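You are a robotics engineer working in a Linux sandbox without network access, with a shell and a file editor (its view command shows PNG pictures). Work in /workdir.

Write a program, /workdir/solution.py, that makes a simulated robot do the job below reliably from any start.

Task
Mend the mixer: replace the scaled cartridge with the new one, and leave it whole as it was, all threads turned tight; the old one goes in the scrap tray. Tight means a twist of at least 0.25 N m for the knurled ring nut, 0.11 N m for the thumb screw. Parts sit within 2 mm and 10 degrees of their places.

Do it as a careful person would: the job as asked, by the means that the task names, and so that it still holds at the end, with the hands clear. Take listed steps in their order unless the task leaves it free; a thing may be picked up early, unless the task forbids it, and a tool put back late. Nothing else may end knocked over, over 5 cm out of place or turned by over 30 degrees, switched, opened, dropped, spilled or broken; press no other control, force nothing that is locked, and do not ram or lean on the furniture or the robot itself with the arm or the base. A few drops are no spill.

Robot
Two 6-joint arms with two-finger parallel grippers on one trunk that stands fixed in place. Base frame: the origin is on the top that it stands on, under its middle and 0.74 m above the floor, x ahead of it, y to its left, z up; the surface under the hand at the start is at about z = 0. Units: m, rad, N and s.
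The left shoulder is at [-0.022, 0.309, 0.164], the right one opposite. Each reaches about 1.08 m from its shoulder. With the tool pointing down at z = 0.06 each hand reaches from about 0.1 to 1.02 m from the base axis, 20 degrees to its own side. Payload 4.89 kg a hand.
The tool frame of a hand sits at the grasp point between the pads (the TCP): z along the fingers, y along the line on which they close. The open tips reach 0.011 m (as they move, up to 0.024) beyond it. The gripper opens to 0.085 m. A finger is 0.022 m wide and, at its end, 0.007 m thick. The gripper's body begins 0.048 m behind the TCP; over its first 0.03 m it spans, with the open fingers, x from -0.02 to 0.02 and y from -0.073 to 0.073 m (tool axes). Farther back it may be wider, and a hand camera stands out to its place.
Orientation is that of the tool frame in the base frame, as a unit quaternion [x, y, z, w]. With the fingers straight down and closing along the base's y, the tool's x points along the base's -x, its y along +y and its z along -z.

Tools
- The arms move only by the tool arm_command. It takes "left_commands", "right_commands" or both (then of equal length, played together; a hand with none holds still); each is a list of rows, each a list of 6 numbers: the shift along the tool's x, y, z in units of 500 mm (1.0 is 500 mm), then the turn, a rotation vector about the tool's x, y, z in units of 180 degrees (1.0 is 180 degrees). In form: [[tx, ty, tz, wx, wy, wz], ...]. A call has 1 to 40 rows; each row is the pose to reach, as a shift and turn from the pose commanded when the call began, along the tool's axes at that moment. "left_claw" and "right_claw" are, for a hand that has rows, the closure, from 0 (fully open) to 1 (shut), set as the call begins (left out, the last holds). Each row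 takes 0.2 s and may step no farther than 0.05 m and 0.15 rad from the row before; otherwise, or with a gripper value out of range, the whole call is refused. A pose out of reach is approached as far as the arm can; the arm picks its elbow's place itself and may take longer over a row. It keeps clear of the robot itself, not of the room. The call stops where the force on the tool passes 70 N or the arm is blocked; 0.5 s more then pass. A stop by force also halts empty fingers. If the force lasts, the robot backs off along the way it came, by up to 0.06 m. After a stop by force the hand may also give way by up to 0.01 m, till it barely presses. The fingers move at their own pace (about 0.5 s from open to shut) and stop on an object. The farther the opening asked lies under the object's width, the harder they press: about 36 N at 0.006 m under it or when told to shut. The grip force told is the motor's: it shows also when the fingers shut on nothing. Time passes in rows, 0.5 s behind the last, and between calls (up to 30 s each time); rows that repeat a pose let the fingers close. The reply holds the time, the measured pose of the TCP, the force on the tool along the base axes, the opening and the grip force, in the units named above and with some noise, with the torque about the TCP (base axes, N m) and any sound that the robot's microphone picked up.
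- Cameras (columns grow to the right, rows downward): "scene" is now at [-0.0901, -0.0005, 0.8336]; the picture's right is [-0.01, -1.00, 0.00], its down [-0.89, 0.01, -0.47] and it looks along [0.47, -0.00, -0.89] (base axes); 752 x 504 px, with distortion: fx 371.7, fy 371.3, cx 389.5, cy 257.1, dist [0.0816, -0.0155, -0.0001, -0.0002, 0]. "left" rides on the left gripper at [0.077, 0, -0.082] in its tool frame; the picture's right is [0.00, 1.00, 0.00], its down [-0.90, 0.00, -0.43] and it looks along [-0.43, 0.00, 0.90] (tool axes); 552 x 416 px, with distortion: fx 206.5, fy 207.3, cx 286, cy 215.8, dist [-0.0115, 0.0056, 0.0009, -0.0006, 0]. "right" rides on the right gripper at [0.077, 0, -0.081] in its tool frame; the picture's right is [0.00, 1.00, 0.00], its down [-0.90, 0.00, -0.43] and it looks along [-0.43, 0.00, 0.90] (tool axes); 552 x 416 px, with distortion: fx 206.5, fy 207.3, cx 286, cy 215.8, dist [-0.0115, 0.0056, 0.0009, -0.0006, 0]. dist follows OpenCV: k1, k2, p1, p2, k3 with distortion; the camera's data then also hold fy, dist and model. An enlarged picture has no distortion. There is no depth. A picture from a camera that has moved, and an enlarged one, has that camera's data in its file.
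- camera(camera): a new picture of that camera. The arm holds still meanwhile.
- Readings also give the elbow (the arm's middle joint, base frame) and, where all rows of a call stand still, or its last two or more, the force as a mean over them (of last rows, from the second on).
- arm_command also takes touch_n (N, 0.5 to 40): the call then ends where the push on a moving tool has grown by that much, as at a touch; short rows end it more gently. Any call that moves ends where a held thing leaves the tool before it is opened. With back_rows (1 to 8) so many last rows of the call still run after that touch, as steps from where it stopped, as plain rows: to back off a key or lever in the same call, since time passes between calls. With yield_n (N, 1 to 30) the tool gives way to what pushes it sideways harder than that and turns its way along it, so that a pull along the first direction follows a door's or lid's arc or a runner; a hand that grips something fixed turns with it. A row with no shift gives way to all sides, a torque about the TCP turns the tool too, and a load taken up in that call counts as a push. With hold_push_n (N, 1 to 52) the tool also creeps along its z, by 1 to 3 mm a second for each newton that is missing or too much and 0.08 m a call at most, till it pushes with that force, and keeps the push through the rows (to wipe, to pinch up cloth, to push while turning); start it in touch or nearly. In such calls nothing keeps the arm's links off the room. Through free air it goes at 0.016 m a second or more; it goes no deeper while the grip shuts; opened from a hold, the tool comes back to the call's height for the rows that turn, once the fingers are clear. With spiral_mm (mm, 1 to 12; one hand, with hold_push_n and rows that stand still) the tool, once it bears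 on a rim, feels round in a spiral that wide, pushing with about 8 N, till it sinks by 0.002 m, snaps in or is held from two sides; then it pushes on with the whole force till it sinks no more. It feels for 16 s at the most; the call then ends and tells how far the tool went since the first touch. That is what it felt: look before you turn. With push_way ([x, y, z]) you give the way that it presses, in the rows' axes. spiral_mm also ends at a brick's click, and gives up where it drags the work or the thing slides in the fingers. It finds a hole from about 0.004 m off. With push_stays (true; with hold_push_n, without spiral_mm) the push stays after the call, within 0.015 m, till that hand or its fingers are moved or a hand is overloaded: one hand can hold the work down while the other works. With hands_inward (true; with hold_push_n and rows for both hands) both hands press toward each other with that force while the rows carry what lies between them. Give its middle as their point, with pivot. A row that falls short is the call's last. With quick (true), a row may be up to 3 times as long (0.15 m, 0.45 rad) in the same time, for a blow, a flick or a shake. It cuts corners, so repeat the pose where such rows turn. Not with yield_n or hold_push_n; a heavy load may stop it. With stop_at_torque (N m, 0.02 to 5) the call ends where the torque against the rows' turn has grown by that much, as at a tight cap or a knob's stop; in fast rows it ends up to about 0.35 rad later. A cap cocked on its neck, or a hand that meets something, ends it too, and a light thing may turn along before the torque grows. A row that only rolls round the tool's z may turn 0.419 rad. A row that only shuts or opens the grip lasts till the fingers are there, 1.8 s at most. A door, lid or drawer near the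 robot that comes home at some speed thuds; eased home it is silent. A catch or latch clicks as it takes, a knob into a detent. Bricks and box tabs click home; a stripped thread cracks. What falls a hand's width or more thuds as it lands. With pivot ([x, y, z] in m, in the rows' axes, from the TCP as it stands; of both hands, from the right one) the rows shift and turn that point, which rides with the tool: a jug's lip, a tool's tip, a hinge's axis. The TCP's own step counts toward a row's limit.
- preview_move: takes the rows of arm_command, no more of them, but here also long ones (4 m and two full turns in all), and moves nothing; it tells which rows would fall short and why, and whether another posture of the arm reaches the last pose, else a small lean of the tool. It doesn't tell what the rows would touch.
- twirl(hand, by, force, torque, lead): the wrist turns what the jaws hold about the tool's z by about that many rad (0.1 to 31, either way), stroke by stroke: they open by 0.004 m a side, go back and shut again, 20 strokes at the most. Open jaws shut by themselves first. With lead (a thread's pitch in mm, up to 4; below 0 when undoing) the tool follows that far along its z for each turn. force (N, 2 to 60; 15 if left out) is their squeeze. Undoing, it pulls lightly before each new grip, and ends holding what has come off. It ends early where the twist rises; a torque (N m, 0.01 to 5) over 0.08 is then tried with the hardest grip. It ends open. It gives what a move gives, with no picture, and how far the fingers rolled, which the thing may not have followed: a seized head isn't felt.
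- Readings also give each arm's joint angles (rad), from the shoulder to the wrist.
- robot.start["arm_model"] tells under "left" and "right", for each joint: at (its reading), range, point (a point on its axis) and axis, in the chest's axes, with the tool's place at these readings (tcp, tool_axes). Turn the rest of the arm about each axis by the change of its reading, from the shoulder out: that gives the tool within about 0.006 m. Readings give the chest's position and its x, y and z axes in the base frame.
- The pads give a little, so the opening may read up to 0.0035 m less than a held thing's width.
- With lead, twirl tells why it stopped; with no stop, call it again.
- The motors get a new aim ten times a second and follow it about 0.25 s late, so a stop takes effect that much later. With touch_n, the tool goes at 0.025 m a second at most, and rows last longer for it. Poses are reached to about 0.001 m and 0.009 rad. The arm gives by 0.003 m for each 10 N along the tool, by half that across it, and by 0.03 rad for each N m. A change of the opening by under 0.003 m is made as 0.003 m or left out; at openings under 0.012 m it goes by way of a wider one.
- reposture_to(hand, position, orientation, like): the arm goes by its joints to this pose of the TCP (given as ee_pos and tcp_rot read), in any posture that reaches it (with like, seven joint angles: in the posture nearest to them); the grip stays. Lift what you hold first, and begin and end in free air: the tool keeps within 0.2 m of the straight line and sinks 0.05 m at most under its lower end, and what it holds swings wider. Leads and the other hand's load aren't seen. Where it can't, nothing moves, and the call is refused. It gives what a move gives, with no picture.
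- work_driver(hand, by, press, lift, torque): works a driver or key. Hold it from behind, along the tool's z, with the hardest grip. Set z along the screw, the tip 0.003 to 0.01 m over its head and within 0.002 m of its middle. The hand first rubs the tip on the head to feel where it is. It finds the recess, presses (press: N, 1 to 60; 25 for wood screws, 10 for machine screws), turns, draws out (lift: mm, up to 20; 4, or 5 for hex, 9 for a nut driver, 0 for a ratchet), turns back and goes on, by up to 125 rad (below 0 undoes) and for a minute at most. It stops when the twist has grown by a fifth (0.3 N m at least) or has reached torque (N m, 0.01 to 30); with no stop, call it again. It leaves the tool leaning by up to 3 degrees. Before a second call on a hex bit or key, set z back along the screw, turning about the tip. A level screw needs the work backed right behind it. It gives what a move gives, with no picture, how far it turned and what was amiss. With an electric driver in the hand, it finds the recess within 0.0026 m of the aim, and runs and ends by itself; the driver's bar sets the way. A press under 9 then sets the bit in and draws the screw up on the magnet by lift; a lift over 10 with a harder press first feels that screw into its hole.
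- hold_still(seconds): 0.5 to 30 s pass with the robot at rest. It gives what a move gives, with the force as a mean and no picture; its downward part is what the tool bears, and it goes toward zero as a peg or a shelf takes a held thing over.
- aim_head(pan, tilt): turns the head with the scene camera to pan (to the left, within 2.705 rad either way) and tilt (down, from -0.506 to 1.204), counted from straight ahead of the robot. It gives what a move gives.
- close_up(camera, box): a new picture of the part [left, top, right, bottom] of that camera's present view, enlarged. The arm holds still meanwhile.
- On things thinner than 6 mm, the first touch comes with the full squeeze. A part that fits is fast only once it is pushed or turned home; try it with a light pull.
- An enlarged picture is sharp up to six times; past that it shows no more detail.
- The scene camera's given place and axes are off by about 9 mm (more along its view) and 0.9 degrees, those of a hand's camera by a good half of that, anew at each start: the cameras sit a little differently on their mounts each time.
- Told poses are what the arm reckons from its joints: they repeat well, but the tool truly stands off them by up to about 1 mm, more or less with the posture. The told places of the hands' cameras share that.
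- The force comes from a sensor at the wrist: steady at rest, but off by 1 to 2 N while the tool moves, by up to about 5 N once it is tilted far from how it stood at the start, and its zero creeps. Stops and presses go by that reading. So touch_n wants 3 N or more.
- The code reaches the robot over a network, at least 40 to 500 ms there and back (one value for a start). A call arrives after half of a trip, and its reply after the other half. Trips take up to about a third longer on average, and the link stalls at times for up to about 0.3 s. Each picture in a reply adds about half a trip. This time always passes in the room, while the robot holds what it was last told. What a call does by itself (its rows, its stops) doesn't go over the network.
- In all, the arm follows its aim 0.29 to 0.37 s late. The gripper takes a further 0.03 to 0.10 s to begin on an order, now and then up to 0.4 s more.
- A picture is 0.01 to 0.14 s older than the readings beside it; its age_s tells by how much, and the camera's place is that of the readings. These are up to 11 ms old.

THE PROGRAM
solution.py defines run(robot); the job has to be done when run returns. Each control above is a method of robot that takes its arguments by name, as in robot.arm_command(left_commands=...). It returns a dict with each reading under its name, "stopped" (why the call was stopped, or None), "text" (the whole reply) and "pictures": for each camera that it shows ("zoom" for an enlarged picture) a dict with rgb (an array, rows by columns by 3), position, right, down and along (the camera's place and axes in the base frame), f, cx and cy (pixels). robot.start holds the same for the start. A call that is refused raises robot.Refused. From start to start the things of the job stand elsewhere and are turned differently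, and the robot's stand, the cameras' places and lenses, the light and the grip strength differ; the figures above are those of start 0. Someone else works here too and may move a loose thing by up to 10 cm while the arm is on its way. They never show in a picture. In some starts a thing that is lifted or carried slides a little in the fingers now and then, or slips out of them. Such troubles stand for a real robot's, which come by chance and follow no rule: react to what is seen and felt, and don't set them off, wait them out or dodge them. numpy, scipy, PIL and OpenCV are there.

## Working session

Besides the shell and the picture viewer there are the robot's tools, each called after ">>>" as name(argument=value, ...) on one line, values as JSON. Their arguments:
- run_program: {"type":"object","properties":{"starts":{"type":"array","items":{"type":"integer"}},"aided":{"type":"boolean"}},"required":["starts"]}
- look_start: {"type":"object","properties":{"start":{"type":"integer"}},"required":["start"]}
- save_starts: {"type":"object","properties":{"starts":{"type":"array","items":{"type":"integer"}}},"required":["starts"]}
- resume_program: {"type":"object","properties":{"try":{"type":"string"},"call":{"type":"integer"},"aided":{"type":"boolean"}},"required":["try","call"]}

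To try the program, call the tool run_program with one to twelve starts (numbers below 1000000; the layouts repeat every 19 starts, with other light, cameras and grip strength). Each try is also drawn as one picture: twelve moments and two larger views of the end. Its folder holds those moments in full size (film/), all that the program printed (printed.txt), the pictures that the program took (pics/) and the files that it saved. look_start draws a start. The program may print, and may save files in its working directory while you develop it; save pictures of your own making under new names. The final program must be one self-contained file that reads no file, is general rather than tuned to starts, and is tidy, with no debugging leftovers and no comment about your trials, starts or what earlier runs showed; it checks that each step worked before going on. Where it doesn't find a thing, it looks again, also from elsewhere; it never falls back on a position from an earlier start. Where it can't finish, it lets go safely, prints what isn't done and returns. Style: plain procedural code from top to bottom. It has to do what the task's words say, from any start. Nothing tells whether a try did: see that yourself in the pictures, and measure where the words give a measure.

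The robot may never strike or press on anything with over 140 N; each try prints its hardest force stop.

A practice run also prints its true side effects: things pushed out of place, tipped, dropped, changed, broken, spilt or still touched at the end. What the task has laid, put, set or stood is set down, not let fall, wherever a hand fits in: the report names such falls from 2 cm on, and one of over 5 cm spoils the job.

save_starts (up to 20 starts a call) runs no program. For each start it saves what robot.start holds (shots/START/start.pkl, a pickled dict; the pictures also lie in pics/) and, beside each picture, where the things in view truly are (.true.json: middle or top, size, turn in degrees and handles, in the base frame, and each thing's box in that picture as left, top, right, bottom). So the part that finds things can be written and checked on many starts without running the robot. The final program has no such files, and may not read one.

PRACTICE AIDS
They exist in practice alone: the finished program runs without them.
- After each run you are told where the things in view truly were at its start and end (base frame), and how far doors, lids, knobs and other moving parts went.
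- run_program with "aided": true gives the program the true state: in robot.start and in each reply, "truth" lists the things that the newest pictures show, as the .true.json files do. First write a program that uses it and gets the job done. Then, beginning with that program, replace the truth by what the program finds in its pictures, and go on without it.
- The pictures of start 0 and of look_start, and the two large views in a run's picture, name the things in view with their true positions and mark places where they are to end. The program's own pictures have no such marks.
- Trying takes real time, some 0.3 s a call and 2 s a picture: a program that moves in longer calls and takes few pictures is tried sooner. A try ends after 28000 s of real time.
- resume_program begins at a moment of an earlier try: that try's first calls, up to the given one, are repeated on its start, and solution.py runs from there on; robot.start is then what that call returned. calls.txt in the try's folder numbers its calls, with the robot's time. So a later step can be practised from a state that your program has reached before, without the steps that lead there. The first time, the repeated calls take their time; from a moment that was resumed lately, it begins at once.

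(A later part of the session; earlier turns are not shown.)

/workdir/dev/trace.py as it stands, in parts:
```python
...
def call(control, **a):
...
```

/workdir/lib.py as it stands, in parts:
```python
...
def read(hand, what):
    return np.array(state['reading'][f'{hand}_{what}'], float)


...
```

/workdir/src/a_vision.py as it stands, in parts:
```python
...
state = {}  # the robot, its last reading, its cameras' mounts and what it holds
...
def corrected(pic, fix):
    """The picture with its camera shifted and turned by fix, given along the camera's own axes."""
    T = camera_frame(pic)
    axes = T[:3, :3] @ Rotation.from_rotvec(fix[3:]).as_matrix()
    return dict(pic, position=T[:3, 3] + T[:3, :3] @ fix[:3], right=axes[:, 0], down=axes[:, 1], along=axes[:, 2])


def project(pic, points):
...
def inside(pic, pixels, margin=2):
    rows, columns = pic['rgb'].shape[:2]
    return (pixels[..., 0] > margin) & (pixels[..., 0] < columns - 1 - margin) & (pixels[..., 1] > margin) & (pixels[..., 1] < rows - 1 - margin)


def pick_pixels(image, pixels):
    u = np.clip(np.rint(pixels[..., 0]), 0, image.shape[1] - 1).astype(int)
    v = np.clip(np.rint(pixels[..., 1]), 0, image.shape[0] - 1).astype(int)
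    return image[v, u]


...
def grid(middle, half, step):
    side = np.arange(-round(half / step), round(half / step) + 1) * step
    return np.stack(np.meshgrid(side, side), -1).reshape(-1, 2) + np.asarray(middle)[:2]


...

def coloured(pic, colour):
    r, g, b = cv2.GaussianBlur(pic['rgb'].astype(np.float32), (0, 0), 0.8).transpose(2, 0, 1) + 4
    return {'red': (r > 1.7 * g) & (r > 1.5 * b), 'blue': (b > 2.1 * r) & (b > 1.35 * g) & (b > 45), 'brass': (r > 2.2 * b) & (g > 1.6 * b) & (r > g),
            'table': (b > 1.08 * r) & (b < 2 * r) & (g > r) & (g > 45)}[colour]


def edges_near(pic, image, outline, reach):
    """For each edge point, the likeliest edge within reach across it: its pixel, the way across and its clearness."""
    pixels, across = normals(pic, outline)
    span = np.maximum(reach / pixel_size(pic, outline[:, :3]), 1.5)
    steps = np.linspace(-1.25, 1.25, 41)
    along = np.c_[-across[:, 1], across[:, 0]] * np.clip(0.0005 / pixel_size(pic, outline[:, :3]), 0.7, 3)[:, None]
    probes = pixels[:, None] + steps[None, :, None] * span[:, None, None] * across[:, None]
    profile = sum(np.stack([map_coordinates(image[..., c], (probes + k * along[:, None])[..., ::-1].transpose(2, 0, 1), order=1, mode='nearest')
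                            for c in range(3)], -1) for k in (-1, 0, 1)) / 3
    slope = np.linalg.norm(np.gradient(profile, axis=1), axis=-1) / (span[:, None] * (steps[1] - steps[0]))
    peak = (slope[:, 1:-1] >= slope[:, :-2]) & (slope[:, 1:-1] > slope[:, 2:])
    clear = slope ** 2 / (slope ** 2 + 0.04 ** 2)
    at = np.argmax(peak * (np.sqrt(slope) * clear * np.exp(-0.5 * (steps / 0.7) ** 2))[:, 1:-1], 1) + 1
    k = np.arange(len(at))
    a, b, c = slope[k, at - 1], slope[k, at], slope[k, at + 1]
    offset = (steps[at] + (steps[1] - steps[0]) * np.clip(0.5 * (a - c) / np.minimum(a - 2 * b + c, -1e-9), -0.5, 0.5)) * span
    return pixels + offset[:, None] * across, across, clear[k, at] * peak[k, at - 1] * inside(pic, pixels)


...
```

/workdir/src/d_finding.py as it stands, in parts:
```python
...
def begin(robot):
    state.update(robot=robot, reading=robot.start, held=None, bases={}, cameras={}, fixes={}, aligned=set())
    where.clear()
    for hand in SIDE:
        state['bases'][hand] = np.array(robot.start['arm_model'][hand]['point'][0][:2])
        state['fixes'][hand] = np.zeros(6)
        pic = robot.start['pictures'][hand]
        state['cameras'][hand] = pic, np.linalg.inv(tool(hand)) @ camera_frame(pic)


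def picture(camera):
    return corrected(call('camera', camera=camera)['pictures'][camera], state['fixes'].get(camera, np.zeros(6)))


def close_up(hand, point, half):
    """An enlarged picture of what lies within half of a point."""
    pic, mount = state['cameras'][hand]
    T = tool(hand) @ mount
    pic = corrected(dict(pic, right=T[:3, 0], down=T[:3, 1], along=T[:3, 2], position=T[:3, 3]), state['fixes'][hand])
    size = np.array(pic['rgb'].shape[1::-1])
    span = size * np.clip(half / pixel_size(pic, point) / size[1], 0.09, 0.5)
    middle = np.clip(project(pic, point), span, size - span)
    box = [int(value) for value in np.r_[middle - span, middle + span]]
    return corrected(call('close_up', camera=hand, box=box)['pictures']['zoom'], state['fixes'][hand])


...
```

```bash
        if measured and np.linalg.norm(goal[:2, 3] - read(hand, 'ee_pos')[:2]) < 0.005 and abs(stand[3] - stand_now(hand)[3]) < 0.1:
            grasp(hand, name, goal)
            note_held(hand, name)
            lift(hand, 0.025)
            return True
        travel(hand, stand + (0, 0, 0.045, 0), thing['opening'])
        measured = measure(hand, name)
        if not measured:
            avoid.append(where[name][:2, 3])
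            if hand == 'right':
                travel(hand, PARKED[hand])
            seek(name, avoid)
    raise Setback(f'the {name} could not be measured')


def over(hand, goal, height):
    """Carries the held part over the frame goal, and returns the tool frame that would put it there."""
    T = goal @ np.linalg.inv(state['held']['grasp'])
    travel(hand, stand_at(hand, T[:3, 3] + height * UP, yaw_of(T)))
    measure_in_hand()
    return goal @ np.linalg.inv(state['held']['grasp'])


def release(hand, name, T):
    state['held'] = None
    where[name] = T
    jaws(hand, THINGS[name]['opening'])


def set_down(hand, name, goal):
    height = lower(hand, over(hand, goal, 0.045), 0.005, 0.006)
    if height > 0.006:
        lift(hand, 0.04)
        raise Setback(f'something is in the way of the {name}')
    release(hand, name, goal)
    lift(hand, 0.045)


def free_place(hand, name):
    """A frame on the bare table, near the mixer, where a part can be set down and taken up again."""
    turn = yaw_of(np.linalg.inv(state['held']['grasp']) @ FLIP)
    pic, places = state['overview'], table_places(0.03)
    bare = coloured(pic, 'table')
    for place in places[np.argsort(np.linalg.norm(places - where['mixer'][:2, 3], axis=1))]:
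        if not all(0.3 < np.linalg.norm(place - state['bases'][side]) < 0.7 for side in {hand, 'left'}):
            continue
        for twist in (0, -math.pi / 2, math.pi / 2):
            T = frame(*place, 0, stand_at(hand, (*place, 0))[0] + twist - turn)
            feet = sole(name, T)
            pixels = project(pic, (feet[:, None, :3] + circle(0.04, 0, count=8)[:, :3]).reshape(-1, 3))
            if room(feet) > 0.075 and (inside(pic, pixels) & pick_pixels(bare, pixels)).mean() > 0.95:
                above = frame(z=THINGS[name]['grasp'], yaw=turn) @ FLIP
                if min(room(arm_balls(side, T @ above, 0.085)) for side in {hand, 'left'}) > 0.035 and grasp_stand(hand, name, T, [turn]) is not None:
                    return T
    raise Setback(f'there is no free place for the {name}')


def pick_up(name):
    """Takes a part from the table into the left hand. The right hand brings nearer what the left cannot get at."""
    if take_from_table('left', name):
        return
    travel('left', PARKED['left'])
    if 'right' not in state['aligned']:
        align_camera('right')
    if take_from_table('right', name):
        set_down('right', name, free_place('right', name))
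    travel('right', PARKED['right'])
    if not take_from_table('left', name):
        raise Setback(f'neither hand can get at the {name}')


# ---------------------------------------------------------------- work on the mixer

def stand_over(name, turn, rise=0.0):
    """The stand in which the left hand grasps a part on the mixer, with the wrist turned so far from its middle."""
    return stand_at('left', seat(name)[:3, 3] + (THINGS[name]['grasp'] + rise) * UP) + (0, 0, 0, turn)


def look_at_mixer(name, turn=None):
    """Looks at the topmost part from just over it."""
    now = stand_now('left')
    stand = stand_over(name, np.clip(now[3] - now[0], -2.8, 2.8) if turn is None else turn)
    travel('left', (*stand[:2], max(stand[2] + 0.03, 0.232), stand[3]), THINGS[name]['opening'])
    return measure_on_mixer('left', name)


def feel_axis():
    """Grips the thumb screw two ways, which draws the hand onto the mixer's axis."""
    ways, levels = [], []
    for turn in (-STROKE / 2 + math.pi / 2, -STROKE / 2):
        stand = stand_over('thumb screw', turn)
        if ways:
            order('left', rows_for(0, math.pi / 2, 4))
        else:
            travel('left', stand + (0, 0, 0.03, 0), THINGS['thumb screw']['opening'])
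        grasp('left', 'thumb screw', stand_frame('left', stand))
        ways.append(tool('left')[:2, 1])
        levels.append(ways[-1] @ read('left', 'ee_pos')[:2])
        jaws('left', THINGS['thumb screw']['opening'])
    shift = frame(*(np.linalg.solve(ways, levels) - where['mixer'][:2, 3]))
    if np.linalg.norm(shift[:3, 3]) > 0.004:
        raise Setback('the thumb screw is not where it was seen')
    where.update({name: shift @ T for name, T in where.items() if name == 'mixer' or on_mixer(name)})


def regrip(name, roll):
    jaws('left', THINGS[name]['opening'])
    order('left', rows_for(0, roll, math.ceil(abs(roll) / 0.41)))


def unscrew(name):
    """Turns a part until a light pull shows it free, and ends holding it."""
    thing, stand = THINGS[name], stand_over(name, -STROKE / 2)
    if np.abs(stand - stand_now('left')).max() > 0.03:
        travel('left', stand + (0, 0, 0.035, 0), thing['opening'])
    grasp('left', name, stand_frame('left', stand))
    risen = 0.0
    for _ in range(12):
        rise = min(thing['pitch'] * STROKE / (2 * math.pi), thing['thread'] - risen)
        risen += rise
        order('left', rows_for(rise, -STROKE, 14) + rows_for(rise, -STROKE, 1) * 2)
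        before = read('left', 'force')[2]
        if risen > 0.7 * thing['thread']:
            order('left', rows_for(0.003, 0, 2) + rows_for(0.003, 0, 1) * 2)
            if before - read('left', 'force')[2] < 3.5 and holds('left', name):
                return
            order('left', rows_for(-0.003, 0, 1))
        regrip(name, STROKE)
        jaws('left', 0)
    raise Setback(f'the {name} does not come off')


def loosen_screw():
    feel_axis()
    unscrew('thumb screw')
    order('left', rows_for(-0.005, 0, 4), touch_n=3)
    jaws('left', THINGS['thumb screw']['opening'])
    lift('left', 0.02)


def take_from_mixer(name):
    thing = THINGS[name]
    if 'pitch' in thing:
        unscrew(name)
        where[name] = frame(z=thing['thread'] + 0.003) @ seat(name)
    else:
        now = stand_now('left')
        turn = np.clip(now[3] - now[0], -2.0, 2.0)
        if name == 'lever':
            turn = near(yaw_of(seat(name)) - stand_over(name, 0)[0], 0, math.pi)
        stand = stand_over(name, turn)
        travel('left', stand + (0, 0, 0.04, 0), thing['opening'])
        grasp('left', name, stand_frame('left', stand))
    note_held('left', name)
    if name == 'lever':
        del where['thumb screw']
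    if order('left', rows_for(0.012, 0, 4), touch_n=40):
        release('left', name, seat(name))
        raise Setback(f'the {name} is stuck')
    lift('left', 0.2 - thing['seat'] if 'cartridge' not in name else 0.05)


def take(name):
    if state['held']:
        return
    if on_mixer(name):
        take_from_mixer(name)
    else:
        pick_up(name)


def take_off(name):
    take(name)
    set_down('left', name, free_place('left', name))


def scrap(name):
    take(name)
    turn = yaw_of(np.linalg.inv(state['held']['grasp']) @ FLIP)
    tray = where.pop('scrap tray')
    places = sorted(((x, y) for x in np.linspace(-0.045, 0.045, 7) for y in (-0.025, 0, 0.025)), key=lambda place: math.hypot(*place))
    for place in places:
        T = tray @ frame(*place, 0.004)
        stand = grasp_stand('left', name, T) if np.linalg.norm(T[:2, 3] - state['bases']['left']) > 0.23 else None
        if stand is not None:
            where['scrap tray'] = tray
            return set_down('left', name, frame(*T[:3, 3], stand[3] - turn))
    where['scrap tray'] = tray
    raise Setback('the scrap tray is out of reach')


def push(force, rows=None, **options):
    order('left', rows or [STILL] * 6, hold_push_n=force, **options)


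def slide_on(name):
    """Lowers the held part onto its seat, or onto the mouth of its thread, and pushes it home."""
    thing, keyed = THINGS[name], name in ('lever', 'new cartridge')
    goal = frame(z=thing.get('thread', 0)) @ seat(name)
    if not keyed:
        turn = yaw_of(np.linalg.inv(state['held']['grasp']) @ FLIP)
        goal = frame(*goal[:3, 3], stand_over(name, STROKE / 2 if 'pitch' in thing else 0)[3] - turn)
    T = over('left', goal, max(0.207 - goal[2, 3], 0.03) if 'cartridge' not in name else thing['entry'] + 0.02)

    def height():
        return read('left', 'ee_pos')[2] - T[2, 3]

    lower('left', T, thing['entry'] - thing.get('thread', 0) + 0.004, 0.002)
    for remedy in ('spiral', 'wiggle', 'spiral', None):
        last = math.inf
        while last - height() > 0.002 and height() > 0.002:
            last = height()
            push(8)
        if height() < 0.0025:
            push(thing['push'])
            release('left', name, goal)
            return
        if remedy == 'spiral':
            push(8, [STILL] * 2, spiral_mm=4)
        elif remedy == 'wiggle' and keyed:
            push(6, [[0, 0, 0, 0, 0, 0.12 * math.sin(k * math.pi / 10) / math.pi] for k in range(1, 21)])
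    lift('left', thing['entry'] - height() + 0.015)
    raise Setback(f'the {name} does not go on')


def screw_down(name):
    """Runs a part down its thread, slowly toward the end, and turns it tight."""
    thing = THINGS[name]
    left = thing['thread']
    stand = stand_over(name, STROKE / 2, left)
    if np.abs(stand - stand_now('left')).max() > 0.03:
        travel('left', stand + (0, 0, 0.03, 0), thing['opening'])
    grasp('left', name, stand_frame('left', stand))
    for _ in range(9):
        sink = thing['pitch'] * STROKE / (2 * math.pi)
        seated = order('left', rows_for(-min(sink, left), STROKE, 14 if left > 1.3 * sink else 28), stop_at_torque=thing['drag'])
        left = max(left - sink, 0)
        if seated:
            break
        regrip(name, -STROKE)
        jaws('left', 0)
    jaws('left', thing['opening'])
    now = stand_now('left')
    if now[3] - now[0] < -0.8:
        order('left', rows_for(0, -2.0, 5))
    for twist in thing['twists']:
        if 'rose to the torque' in (call('twirl', hand='left', by=1.5, force=30, torque=twist, lead=thing['pitch'] * 1000)['stopped'] or ''):
            return jaws('left', thing['opening'])
    raise Setback(f'the {name} does not get tight')


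def check_seated(name):
    T = look_at_mixer(name)
    if T is None or abs(T[2, 3]) > 0.0018 or (name in ('lever', 'new cartridge') and abs(yaw_of(T)) > 0.1):
        raise Setback(f'the {name} does not sit as it should')


def put_on(name):
    take(name)
    slide_on(name)
    if 'pitch' in THINGS[name]:
        screw_down(name)
    where[name] = seat(name)
    check_seated(name)


def tighten_screw():
    where['thumb screw'] = seat('thumb screw')
    screw_down('thumb screw')
    check_seated('thumb screw')


# ---------------------------------------------------------------- the job

STEPS = [
    ('find the mixer, the scrap tray and the new cartridge', survey, ()),
    ('undo the thumb screw', loosen_screw, ()),
    ('take off the lever', take_off, ('lever',)),
    ('take off the shroud', take_off, ('shroud',)),
    ('take off the ring nut', take_off, ('ring nut',)),
    ('put the old cartridge in the scrap tray', scrap, ('old cartridge',)),
    ('fit the new cartridge', put_on, ('new cartridge',)),
    ('fit the ring nut and turn it tight', put_on, ('ring nut',)),
    ('fit the shroud', put_on, ('shroud',)),
    ('fit the lever', put_on, ('lever',)),
    ('turn the thumb screw tight', tighten_screw, ())]


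def run(robot):
    begin(robot)
    for done, (words, step, arguments) in enumerate(STEPS):
        try:
            step(*arguments)
        except (Setback, robot.Refused) as reason:
            print(f'Could not {words}: {reason}.')
            return
    travel('left', PARKED['left'])
    print('The mixer is mended.')
EOF
cat > dev/trace.py <<'EOF'


# ---- dev tracing
import pickle as _pk, time as _tm, functools as _ft
np.set_printoptions(precision=4, suppress=True, linewidth=200)
_LOG = []
def _say(*a):
    _LOG.append(' '.join(str(x) for x in a))
def _flush():
    open('trace.txt', 'w').write('\n'.join(_LOG) + '\n')
    _pk.dump(_DATA, open('data.pkl', 'wb'))
_DATA = []
_call = call
_N = [0]
_STD = ('time', 'left_', 'right_', 'chest', 'head pan')
def call(control, **a):
    r = _call(control, **a); _N[0] += 1
    hand = a.get('hand') or ('right' if 'right_commands' in a else 'left')
    opt = {k: (len(v) if k.endswith('commands') else round(v, 3) if isinstance(v, float) else v) for k, v in a.items()}
    opt = ' '.join(f"{k.replace('left_', '').replace('right_', 'R').replace('commands', 'n')}={v}" for k, v in opt.items())
    if 'left_ee_pos' in r:
        T = tool(hand)
        ex = ' | '.join(l for l in r['text'].split('\n') if l and not l.startswith(_STD) and l != r['stopped'])
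        _say(f"  #{_N[0]} t={r['time']} {control[:3]} {opt} p={np.round(T[:3,3]*1000,1)} y={math.degrees(yaw_of(T)):.1f} F={r[hand+'_force']} Tz={r[hand+'_wrist_torque'][2]} w={r[hand+'_width']} g={r[hand+'_grip_force']}", (r['stopped'] or '')[:150], ex[:250])
    elif control == 'preview_move':
        _say(f"  #{_N[0]} preview", r['text'][:150])
    else:
        tr = {t['name']: (t.get('centre') or t.get('top'), t['yaw'], t.get('tilt'), t.get('foot_top_z')) for t in r.get('truth', []) if t['name'] != 'leaflet'}
        _say(f"  #{_N[0]} {control} {opt}", tr or '')
        _DATA.append(dict(n=_N[0], where={k: v.copy() for k, v in where.items()}, held=dict(state['held']) if state['held'] else None, fixes=dict(state['fixes']), tools={h: tool(h) for h in SIDE}, camera=a['camera'], truth=r.get('truth'), caller=_STACK[-1] if _STACK else None))
    return r
def _fmt(x):
    if isinstance(x, np.ndarray) and x.shape == (4, 4):
        return f"<{np.round(x[:3,3]*1000,1)} yaw {math.degrees(yaw_of(x)):.1f} tilt {math.degrees(math.acos(min(1,abs(x[2,2])))):.1f}>"
    if isinstance(x, tuple): return '(' + ', '.join(_fmt(v) for v in x) + ')'
    if isinstance(x, float): return f'{x:.4f}'
    if isinstance(x, dict): return '{..}'
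    if isinstance(x, np.ndarray) and x.size > 12: return '[..]'
    return str(x)
_STACK = []
def _wrap(name, args=True):
    f = globals()[name]
    @_ft.wraps(f)
    def g(*a, **k):
        if args: _say(name, *[_fmt(x) for x in a if isinstance(x, str)])
        _STACK.append((name,) + tuple(x for x in a if isinstance(x, str)))
        try:
            r = f(*a, **k)
        except Setback as e:
            _say('  SETBACK in', name, e); raise
        finally:
            _STACK.pop()
        extra = ''
        if name in ('measure', 'spot') and a[1] in where: extra = _fmt(where[a[1]])
        if name == 'measure_in_hand': extra = _fmt(state['held']['grasp']) + ' world ' + _fmt(tool(state['held']['hand']) @ state['held']['grasp'])
        if name == 'feel_axis': extra = _fmt(where['mixer'])
        if r is not None or extra: _say('   ->', name, _fmt(r), extra)
        return r
    globals()[name] = g
for _n in 'align_camera spot seek measure measure_on_mixer measure_in_hand take_from_table set_down free_place feel_axis unscrew take_from_mixer slide_on screw_down check_seated'.split(): _wrap(_n)
for _n in 'fit search'.split(): _wrap(_n, False)
_run = run
def run(robot):
    try:
        _run(robot)
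    finally:
        _flush()
        print('calls', _N[0], 'time', state['reading']['time'])
EOF
cat > dev/build.sh <<'EOF'
#!/bin/bash
cd /workdir; cat src/[a-e]_*.py > lib.py; cat lib.py "$@" > solution.py; python3 -m py_compile solution.py; wc -l lib.py
EOF
chmod +x dev/build.sh; dev/build.sh dev/trace.py; python3 -m pyflakes lib.py 2>/dev/null
cat > t4.py <<'EOF'
import sys,time,pickle; sys.path.insert(0,'dev')
from util import *; from lib import *
import lib
np.set_printoptions(precision=3,suppress=True,linewidth=160)
_s=lib.search
def ss(*a):
    r=_s(*a); last.append(round(r[0],2)); return r
lib.search=ss
ims=[]
for s in list(range(19))+['0','2','7']:
    T={t['name']:t for t in json.load(open(f'shots/{s}/pics/000_scene.true.json'))['things']}
    p=load(f'shots/{s}/pics/000_scene.png') if isinstance(s,int) else pics(f'023_start{s}','scene')[-1]
    t=time.time(); where.clear(); last=[]
    sc,where['leaflet']=search(p, THINGS['leaflet']['edges'], 0, table_places(0.02), 0.02, np.radians(np.arange(-48, 49, 8)))
    g=lambda n:np.array((T[n].get('centre') or T[n]['top'])[:2]) if n in T else np.zeros(2)
    out=[round(sc,2),where['leaflet'][:2,3]-g('leaflet')]
    for n,m in (('scrap tray','scrap'),('new cartridge',)*2):
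        ok=spot(p,n,table_places(0.006),0.006); out+=[ok,where[n][:2,3]-g(m) if ok else None,m in T]
    print(s,*out,last,round(time.time()-t,1))
    im=p['rgb'].copy(); im[~coloured(p,'table')]//=3; im[coloured(p,'blue')]=(0,255,0); im[coloured(p,'red')]=(255,255,0); ims.append(im[40:440,130:630])
tile(ims[::2]+ims[-1:],4)
EOF
time python3 t4.py
```

```text
1015 lib.py
0 0.62 [0.008 0.001] True [-0.002 -0.002] True False None True [np.float64(0.88), np.float64(0.1)] 1.3
1 0.7 [ 0.029 -0.006] True [0.018 0.   ] True True [ 0.022 -0.007] True [np.float64(0.9), np.float64(0.38)] 1.2
2 0.75 [ 0.017 -0.008] True [ 0.016 -0.004] True True [ 0.014 -0.002] True [np.float64(0.69), np.float64(0.49)] 1.2
3 0.68 [-0.02  -0.005] True [-0.016 -0.014] True True [-0.009 -0.01 ] True [np.float64(0.87), np.float64(0.36)] 1.2
4 0.77 [-0.005 -0.002] True [-0.006 -0.008] True True [ 0.001 -0.001] True [np.float64(0.88), np.float64(0.35)] 1.2
5 0.75 [-0.011  0.013] True [-0.014  0.01 ] True False None True [np.float64(0.92)] 1.0
6 0.73 [-0.005  0.014] True [-0.004  0.008] True False None True [np.float64(0.88)] 1.0
7 0.77 [0.015 0.009] True [ 0.006 -0.002] True False None True [np.float64(0.86)] 1.0
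8 0.7 [-0.003  0.013] True [-0.008  0.006] True True [-0.003  0.009] True [np.float64(0.89), np.float64(0.42)] 1.2
9 0.6 [0.001 0.012] True [0.006 0.008] True True [0.01  0.011] True [np.float64(0.89), np.float64(0.31)] 1.2
10 0.81 [-0.003 -0.001] True [-0.002 -0.002] True False None True [np.float64(0.91)] 1.0
11 0.71 [ 0.014 -0.005] True [-0.002 -0.016] True True [ 0.012 -0.017] True [np.float64(0.83), np.float64(0.46)] 1.2
12 0.56 [-0.011  0.008] True [-0.008  0.002] True True [-0.004  0.011] True [np.float64(0.88), np.float64(0.45)] 1.3
13 0.5 [ 0.013 -0.012] True [ 0.014 -0.022] True False None True [np.float64(0.87), np.float64(0.18)] 1.2
14 0.64 [0.011 0.019] True [0.004 0.022] True True [0.003 0.012] True [np.float64(0.89), np.float64(0.42)] 1.2
15 0.67 [ 0.62  -0.093] True [-0.002  0.012] True True [0.021 0.013] True [np.float64(0.89), np.float64(0.27)] 1.1
16 0.63 [-0.017  0.006] True [-0.02  -0.006] True True [-0.009  0.003] True [np.float64(0.88), np.float64(0.32)] 1.1
17 0.61 [ 0.012 -0.015] True [-0.002 -0.004] True True [-0.004 -0.011] True [np.float64(0.87), np.float64(0.54)] 1.2
18 0.74 [-0.024 -0.006] True [-0.022 -0.012] True True [-0.012 -0.006] True [np.float64(0.87), np.float64(0.38)] 1.2
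0 0.63 [0.001 0.007] True [ 0.004 -0.004] True True [0.009 0.002] True [np.float64(0.88), np.float64(0.39)] 1.2
2 0.77 [ 0.017 -0.008] True [ 0.018 -0.012] True True [ 0.014 -0.002] True [np.float64(0.69), np.float64(0.5)] 1.1
7 0.79 [0.008 0.002] True [ 0.004 -0.008] True False None True [np.float64(0.7)] 0.9
real	0m26.705s
user	0m24.975s
sys	0m1.785s
```

View /workdir/m1.png

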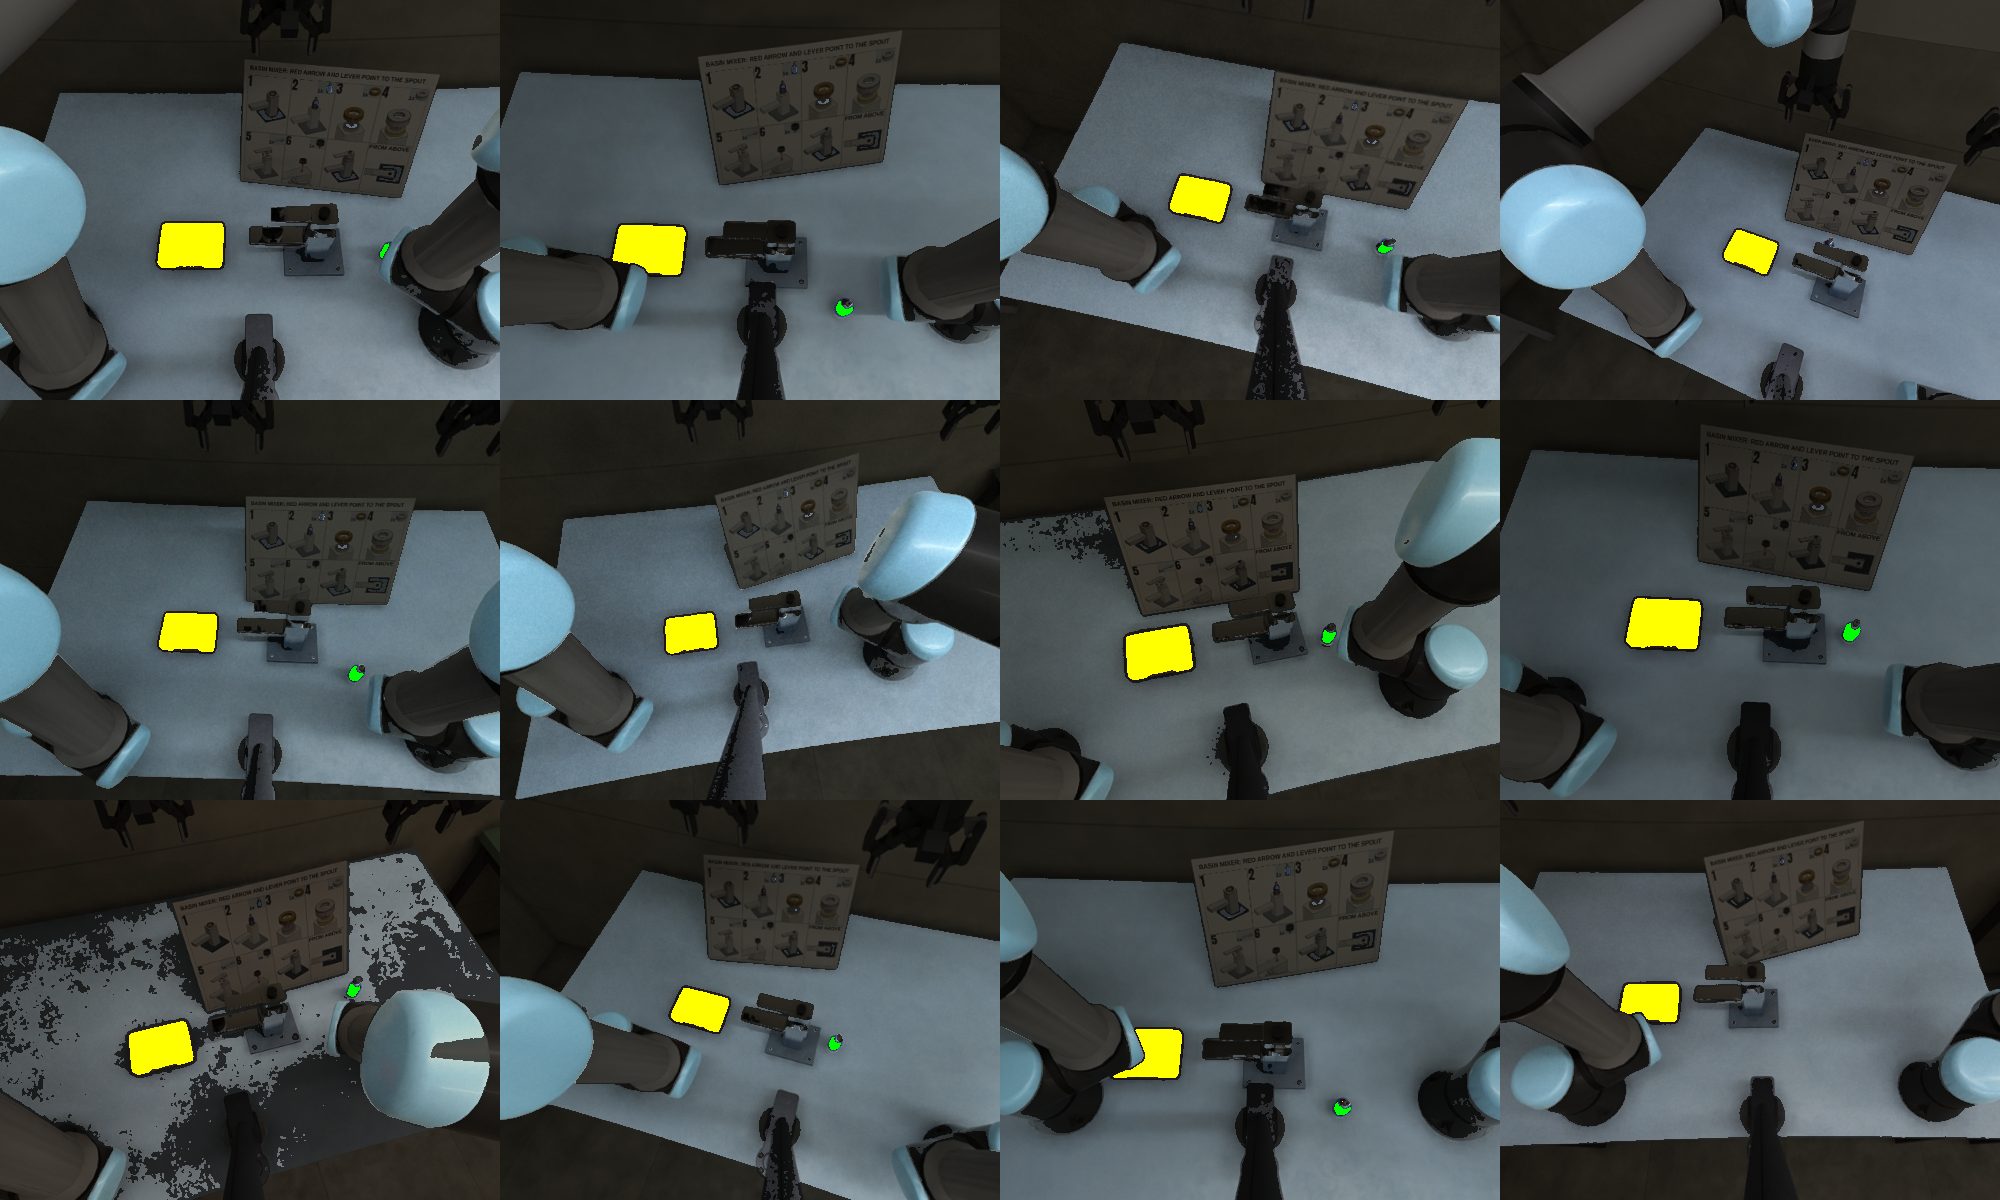

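```bash
cd /workdir && python3 - <<'EOF'
s=open('src/a_vision.py').read()
i=s.index("def coloured("); j=s.index("def edges_near(")
s=s[:i]+'''def coloured(pic, colour):
    """Which pixels have a colour, told by comparing them with the table as that camera shows it."""
    r, g, b = ((cv2.GaussianBlur(pic['rgb'].astype(np.float32), (0, 0), 0.8) + 4) / pic['table']).transpose(2, 0, 1)
    return {'red': (r > 2 * g) & (r > 2 * b), 'blue': (b > 1.5 * r) & (b > 1.18 * g) & (b > 0.25), 'brass': (r > 2.9 * b) & (g > 1.8 * b) & (r > 1.2 * g),
            'table': (abs(b / r - 1) < 0.17) & (abs(g / r - 1) < 0.12) & (g > 0.55)}[colour]


'''+s[j:]
open('src/a_vision.py','w').write(s)
s=open('src/d_finding.py').read()
s=s.replace('''def picture(camera):
    return corrected(call('camera', camera=camera)['pictures'][camera], state['fixes'].get(camera, np.zeros(6)))
''','''def picture(camera):
    pic = corrected(call('camera', camera=camera)['pictures'][camera], state['fixes'].get(camera, np.zeros(6)))
    if camera not in state['table']:
        pixels = project(pic, np.insert(grid((0.25, 0), 0.25, 0.02), 2, 0, 1))
        state['table'][camera] = np.median(pick_pixels(pic['rgb'], pixels[inside(pic, pixels)]), 0) + 4
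    return dict(pic, table=state['table'][camera])
''')
s=s.replace("return corrected(call('close_up', camera=hand, box=box)['pictures']['zoom'], state['fixes'][hand])","return dict(corrected(call('close_up', camera=hand, box=box)['pictures']['zoom'], state['fixes'][hand]), table=state['table'][hand])")
s=s.replace("fixes={}, aligned","fixes={}, table={}, aligned")
open('src/d_finding.py','w').write(s)
s=open('t4.py').read()
s=s.replace("    t=time.time(); where","    px=project(p, np.insert(grid((0.25, 0), 0.25, 0.02), 2, 0, 1)); p['table']=np.median(pick_pixels(p['rgb'], px[inside(p, px)]), 0) + 4; print(p['table'],end=' ')\n    t=time.time(); where").replace("round(r[0],2)","round(float(r[0]),2)")
open('t4.py','w').write(s)
EOF
dev/build.sh dev/trace.py; python3 t4.py
```

```text
1020 lib.py
[100. 111. 118.] 0 0.62 [0.008 0.001] True [-0.002 -0.002] True False None True [0.88, 0.1] 1.1
[108. 118. 128.] 1 0.7 [ 0.029 -0.006] True [0.018 0.   ] True True [ 0.022 -0.007] True [0.9, 0.38] 1.1
[ 89. 100. 106.] 2 0.75 [ 0.017 -0.008] True [ 0.016 -0.004] True True [ 0.014 -0.002] True [0.69, 0.49] 1.1
[120. 131. 141.] 3 0.68 [-0.02  -0.005] True [-0.016 -0.014] True True [-0.009 -0.01 ] True [0.87, 0.36] 1.1
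[111. 121. 128.] 4 0.77 [-0.005 -0.002] True [-0.006 -0.008] True True [ 0.001 -0.001] True [0.88, 0.35] 1.1
[80. 87. 89.] 5 0.75 [-0.011  0.013] True [-0.014  0.01 ] True False None True [0.92] 0.9
[116. 128. 140.] 6 0.73 [-0.005  0.014] True [-0.004  0.008] True False None True [0.88, 0.18] 1.1
[109. 119. 126.] 7 0.77 [0.015 0.009] True [ 0.006 -0.002] True False None True [0.86] 0.9
[ 93. 109. 116.] 8 0.7 [-0.003  0.013] True [-0.008  0.006] True True [-0.003  0.009] True [0.89, 0.42] 1.1
[122. 134. 139.] 9 0.6 [0.001 0.012] True [0.006 0.008] True True [0.01  0.011] True [0.89, 0.31] 1.1
[101. 115. 126.] 10 0.81 [-0.003 -0.001] True [-0.002 -0.002] True False None True [0.91] 0.9
[ 98. 112. 123.] 11 0.71 [ 0.014 -0.005] True [-0.002 -0.016] True True [ 0.012 -0.017] True [0.83, 0.46] 1.1
[ 96. 100.  99.] 12 0.56 [-0.011  0.008] True [-0.008  0.002] True True [-0.004  0.011] True [0.88, 0.45] 1.1
[100. 106. 111.] 13 0.5 [ 0.013 -0.012] True [ 0.014 -0.022] True False None True [0.87, 0.18] 1.1
[76. 85. 88.] 14 0.64 [0.011 0.019] True [0.004 0.022] True True [0.003 0.012] True [0.89, 0.42] 1.1
[ 87.  99. 105.] 15 0.67 [ 0.62  -0.093] True [-0.002  0.012] True True [0.025 0.011] True [0.89, 0.31] 1.1
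[104. 108. 109.] 16 0.63 [-0.017  0.006] True [-0.02  -0.006] True True [-0.009  0.003] True [0.88, 0.32] 1.1
[112. 124. 132.] 17 0.61 [ 0.012 -0.015] True [-0.002 -0.004] True True [-0.004 -0.011] True [0.87, 0.54] 1.1
[107. 120. 127.] 18 0.74 [-0.024 -0.006] True [-0.022 -0.012] True True [-0.012 -0.006] True [0.87, 0.38] 1.1
[107. 117. 124.] 0 0.63 [0.001 0.007] True [ 0.004 -0.004] True True [0.009 0.002] True [0.88, 0.39] 1.1
[ 94. 105. 111.] 2 0.77 [ 0.017 -0.008] True [ 0.018 -0.012] True True [ 0.014 -0.002] True [0.69, 0.5] 1.0
[115. 125. 133.] 7 0.79 [0.008 0.002] True [ 0.004 -0.008] True False None True [0.7] 0.9
```

>>> run_program(starts=[0], aided=true)

```text
start 0: the program ran to its end; ended at 276 s after 130 calls; force stops 0; side effects: none; picture: runs/024_start0/film.png
truly, at the start (base frame, m): new cartridge middle [0.233, -0.302, 0.042], turned -6.0 degrees; mixer lever middle [0.245, -0.09, 0.188], turned -90.0 degrees; chrome shroud middle [0.245, -0.13, 0.161], turned -90.0 degrees; thumb screw middle [0.245, -0.13, 0.199], turned -90.0 degrees; scrap top [0.26, 0.16, 0.004], turned -90.0 degrees; leaflet middle [0.519, -0.174, 0.133], turned -98.0 degrees
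truly, at the end (base frame, m): new cartridge middle [0.245, -0.13, 0.153], turned -90.0 degrees; mixer lever middle [0.07, -0.122, 0.013], turned -74.0 degrees; knurled ring nut middle [0.441, 0.17, 0.007], turned -5.0 degrees; chrome shroud middle [0.08, 0.109, 0.011], turned -93.0 degrees; thumb screw middle [0.081, -0.16, 0.024], turned 90.0 degrees; scaled cartridge middle [0.256, 0.155, 0.046], turned -60.0 degrees; scrap top [0.26, 0.16, 0.004], turned -90.0 degrees; leaflet middle [0.519, -0.174, 0.133], turned -98.0 degrees; scrap tray middle [0.26, 0.16, 0.016], turned -90.0 degrees
Could not fit the new cartridge: the left hand cannot reach where it should go.
calls 130 time 275.8
```

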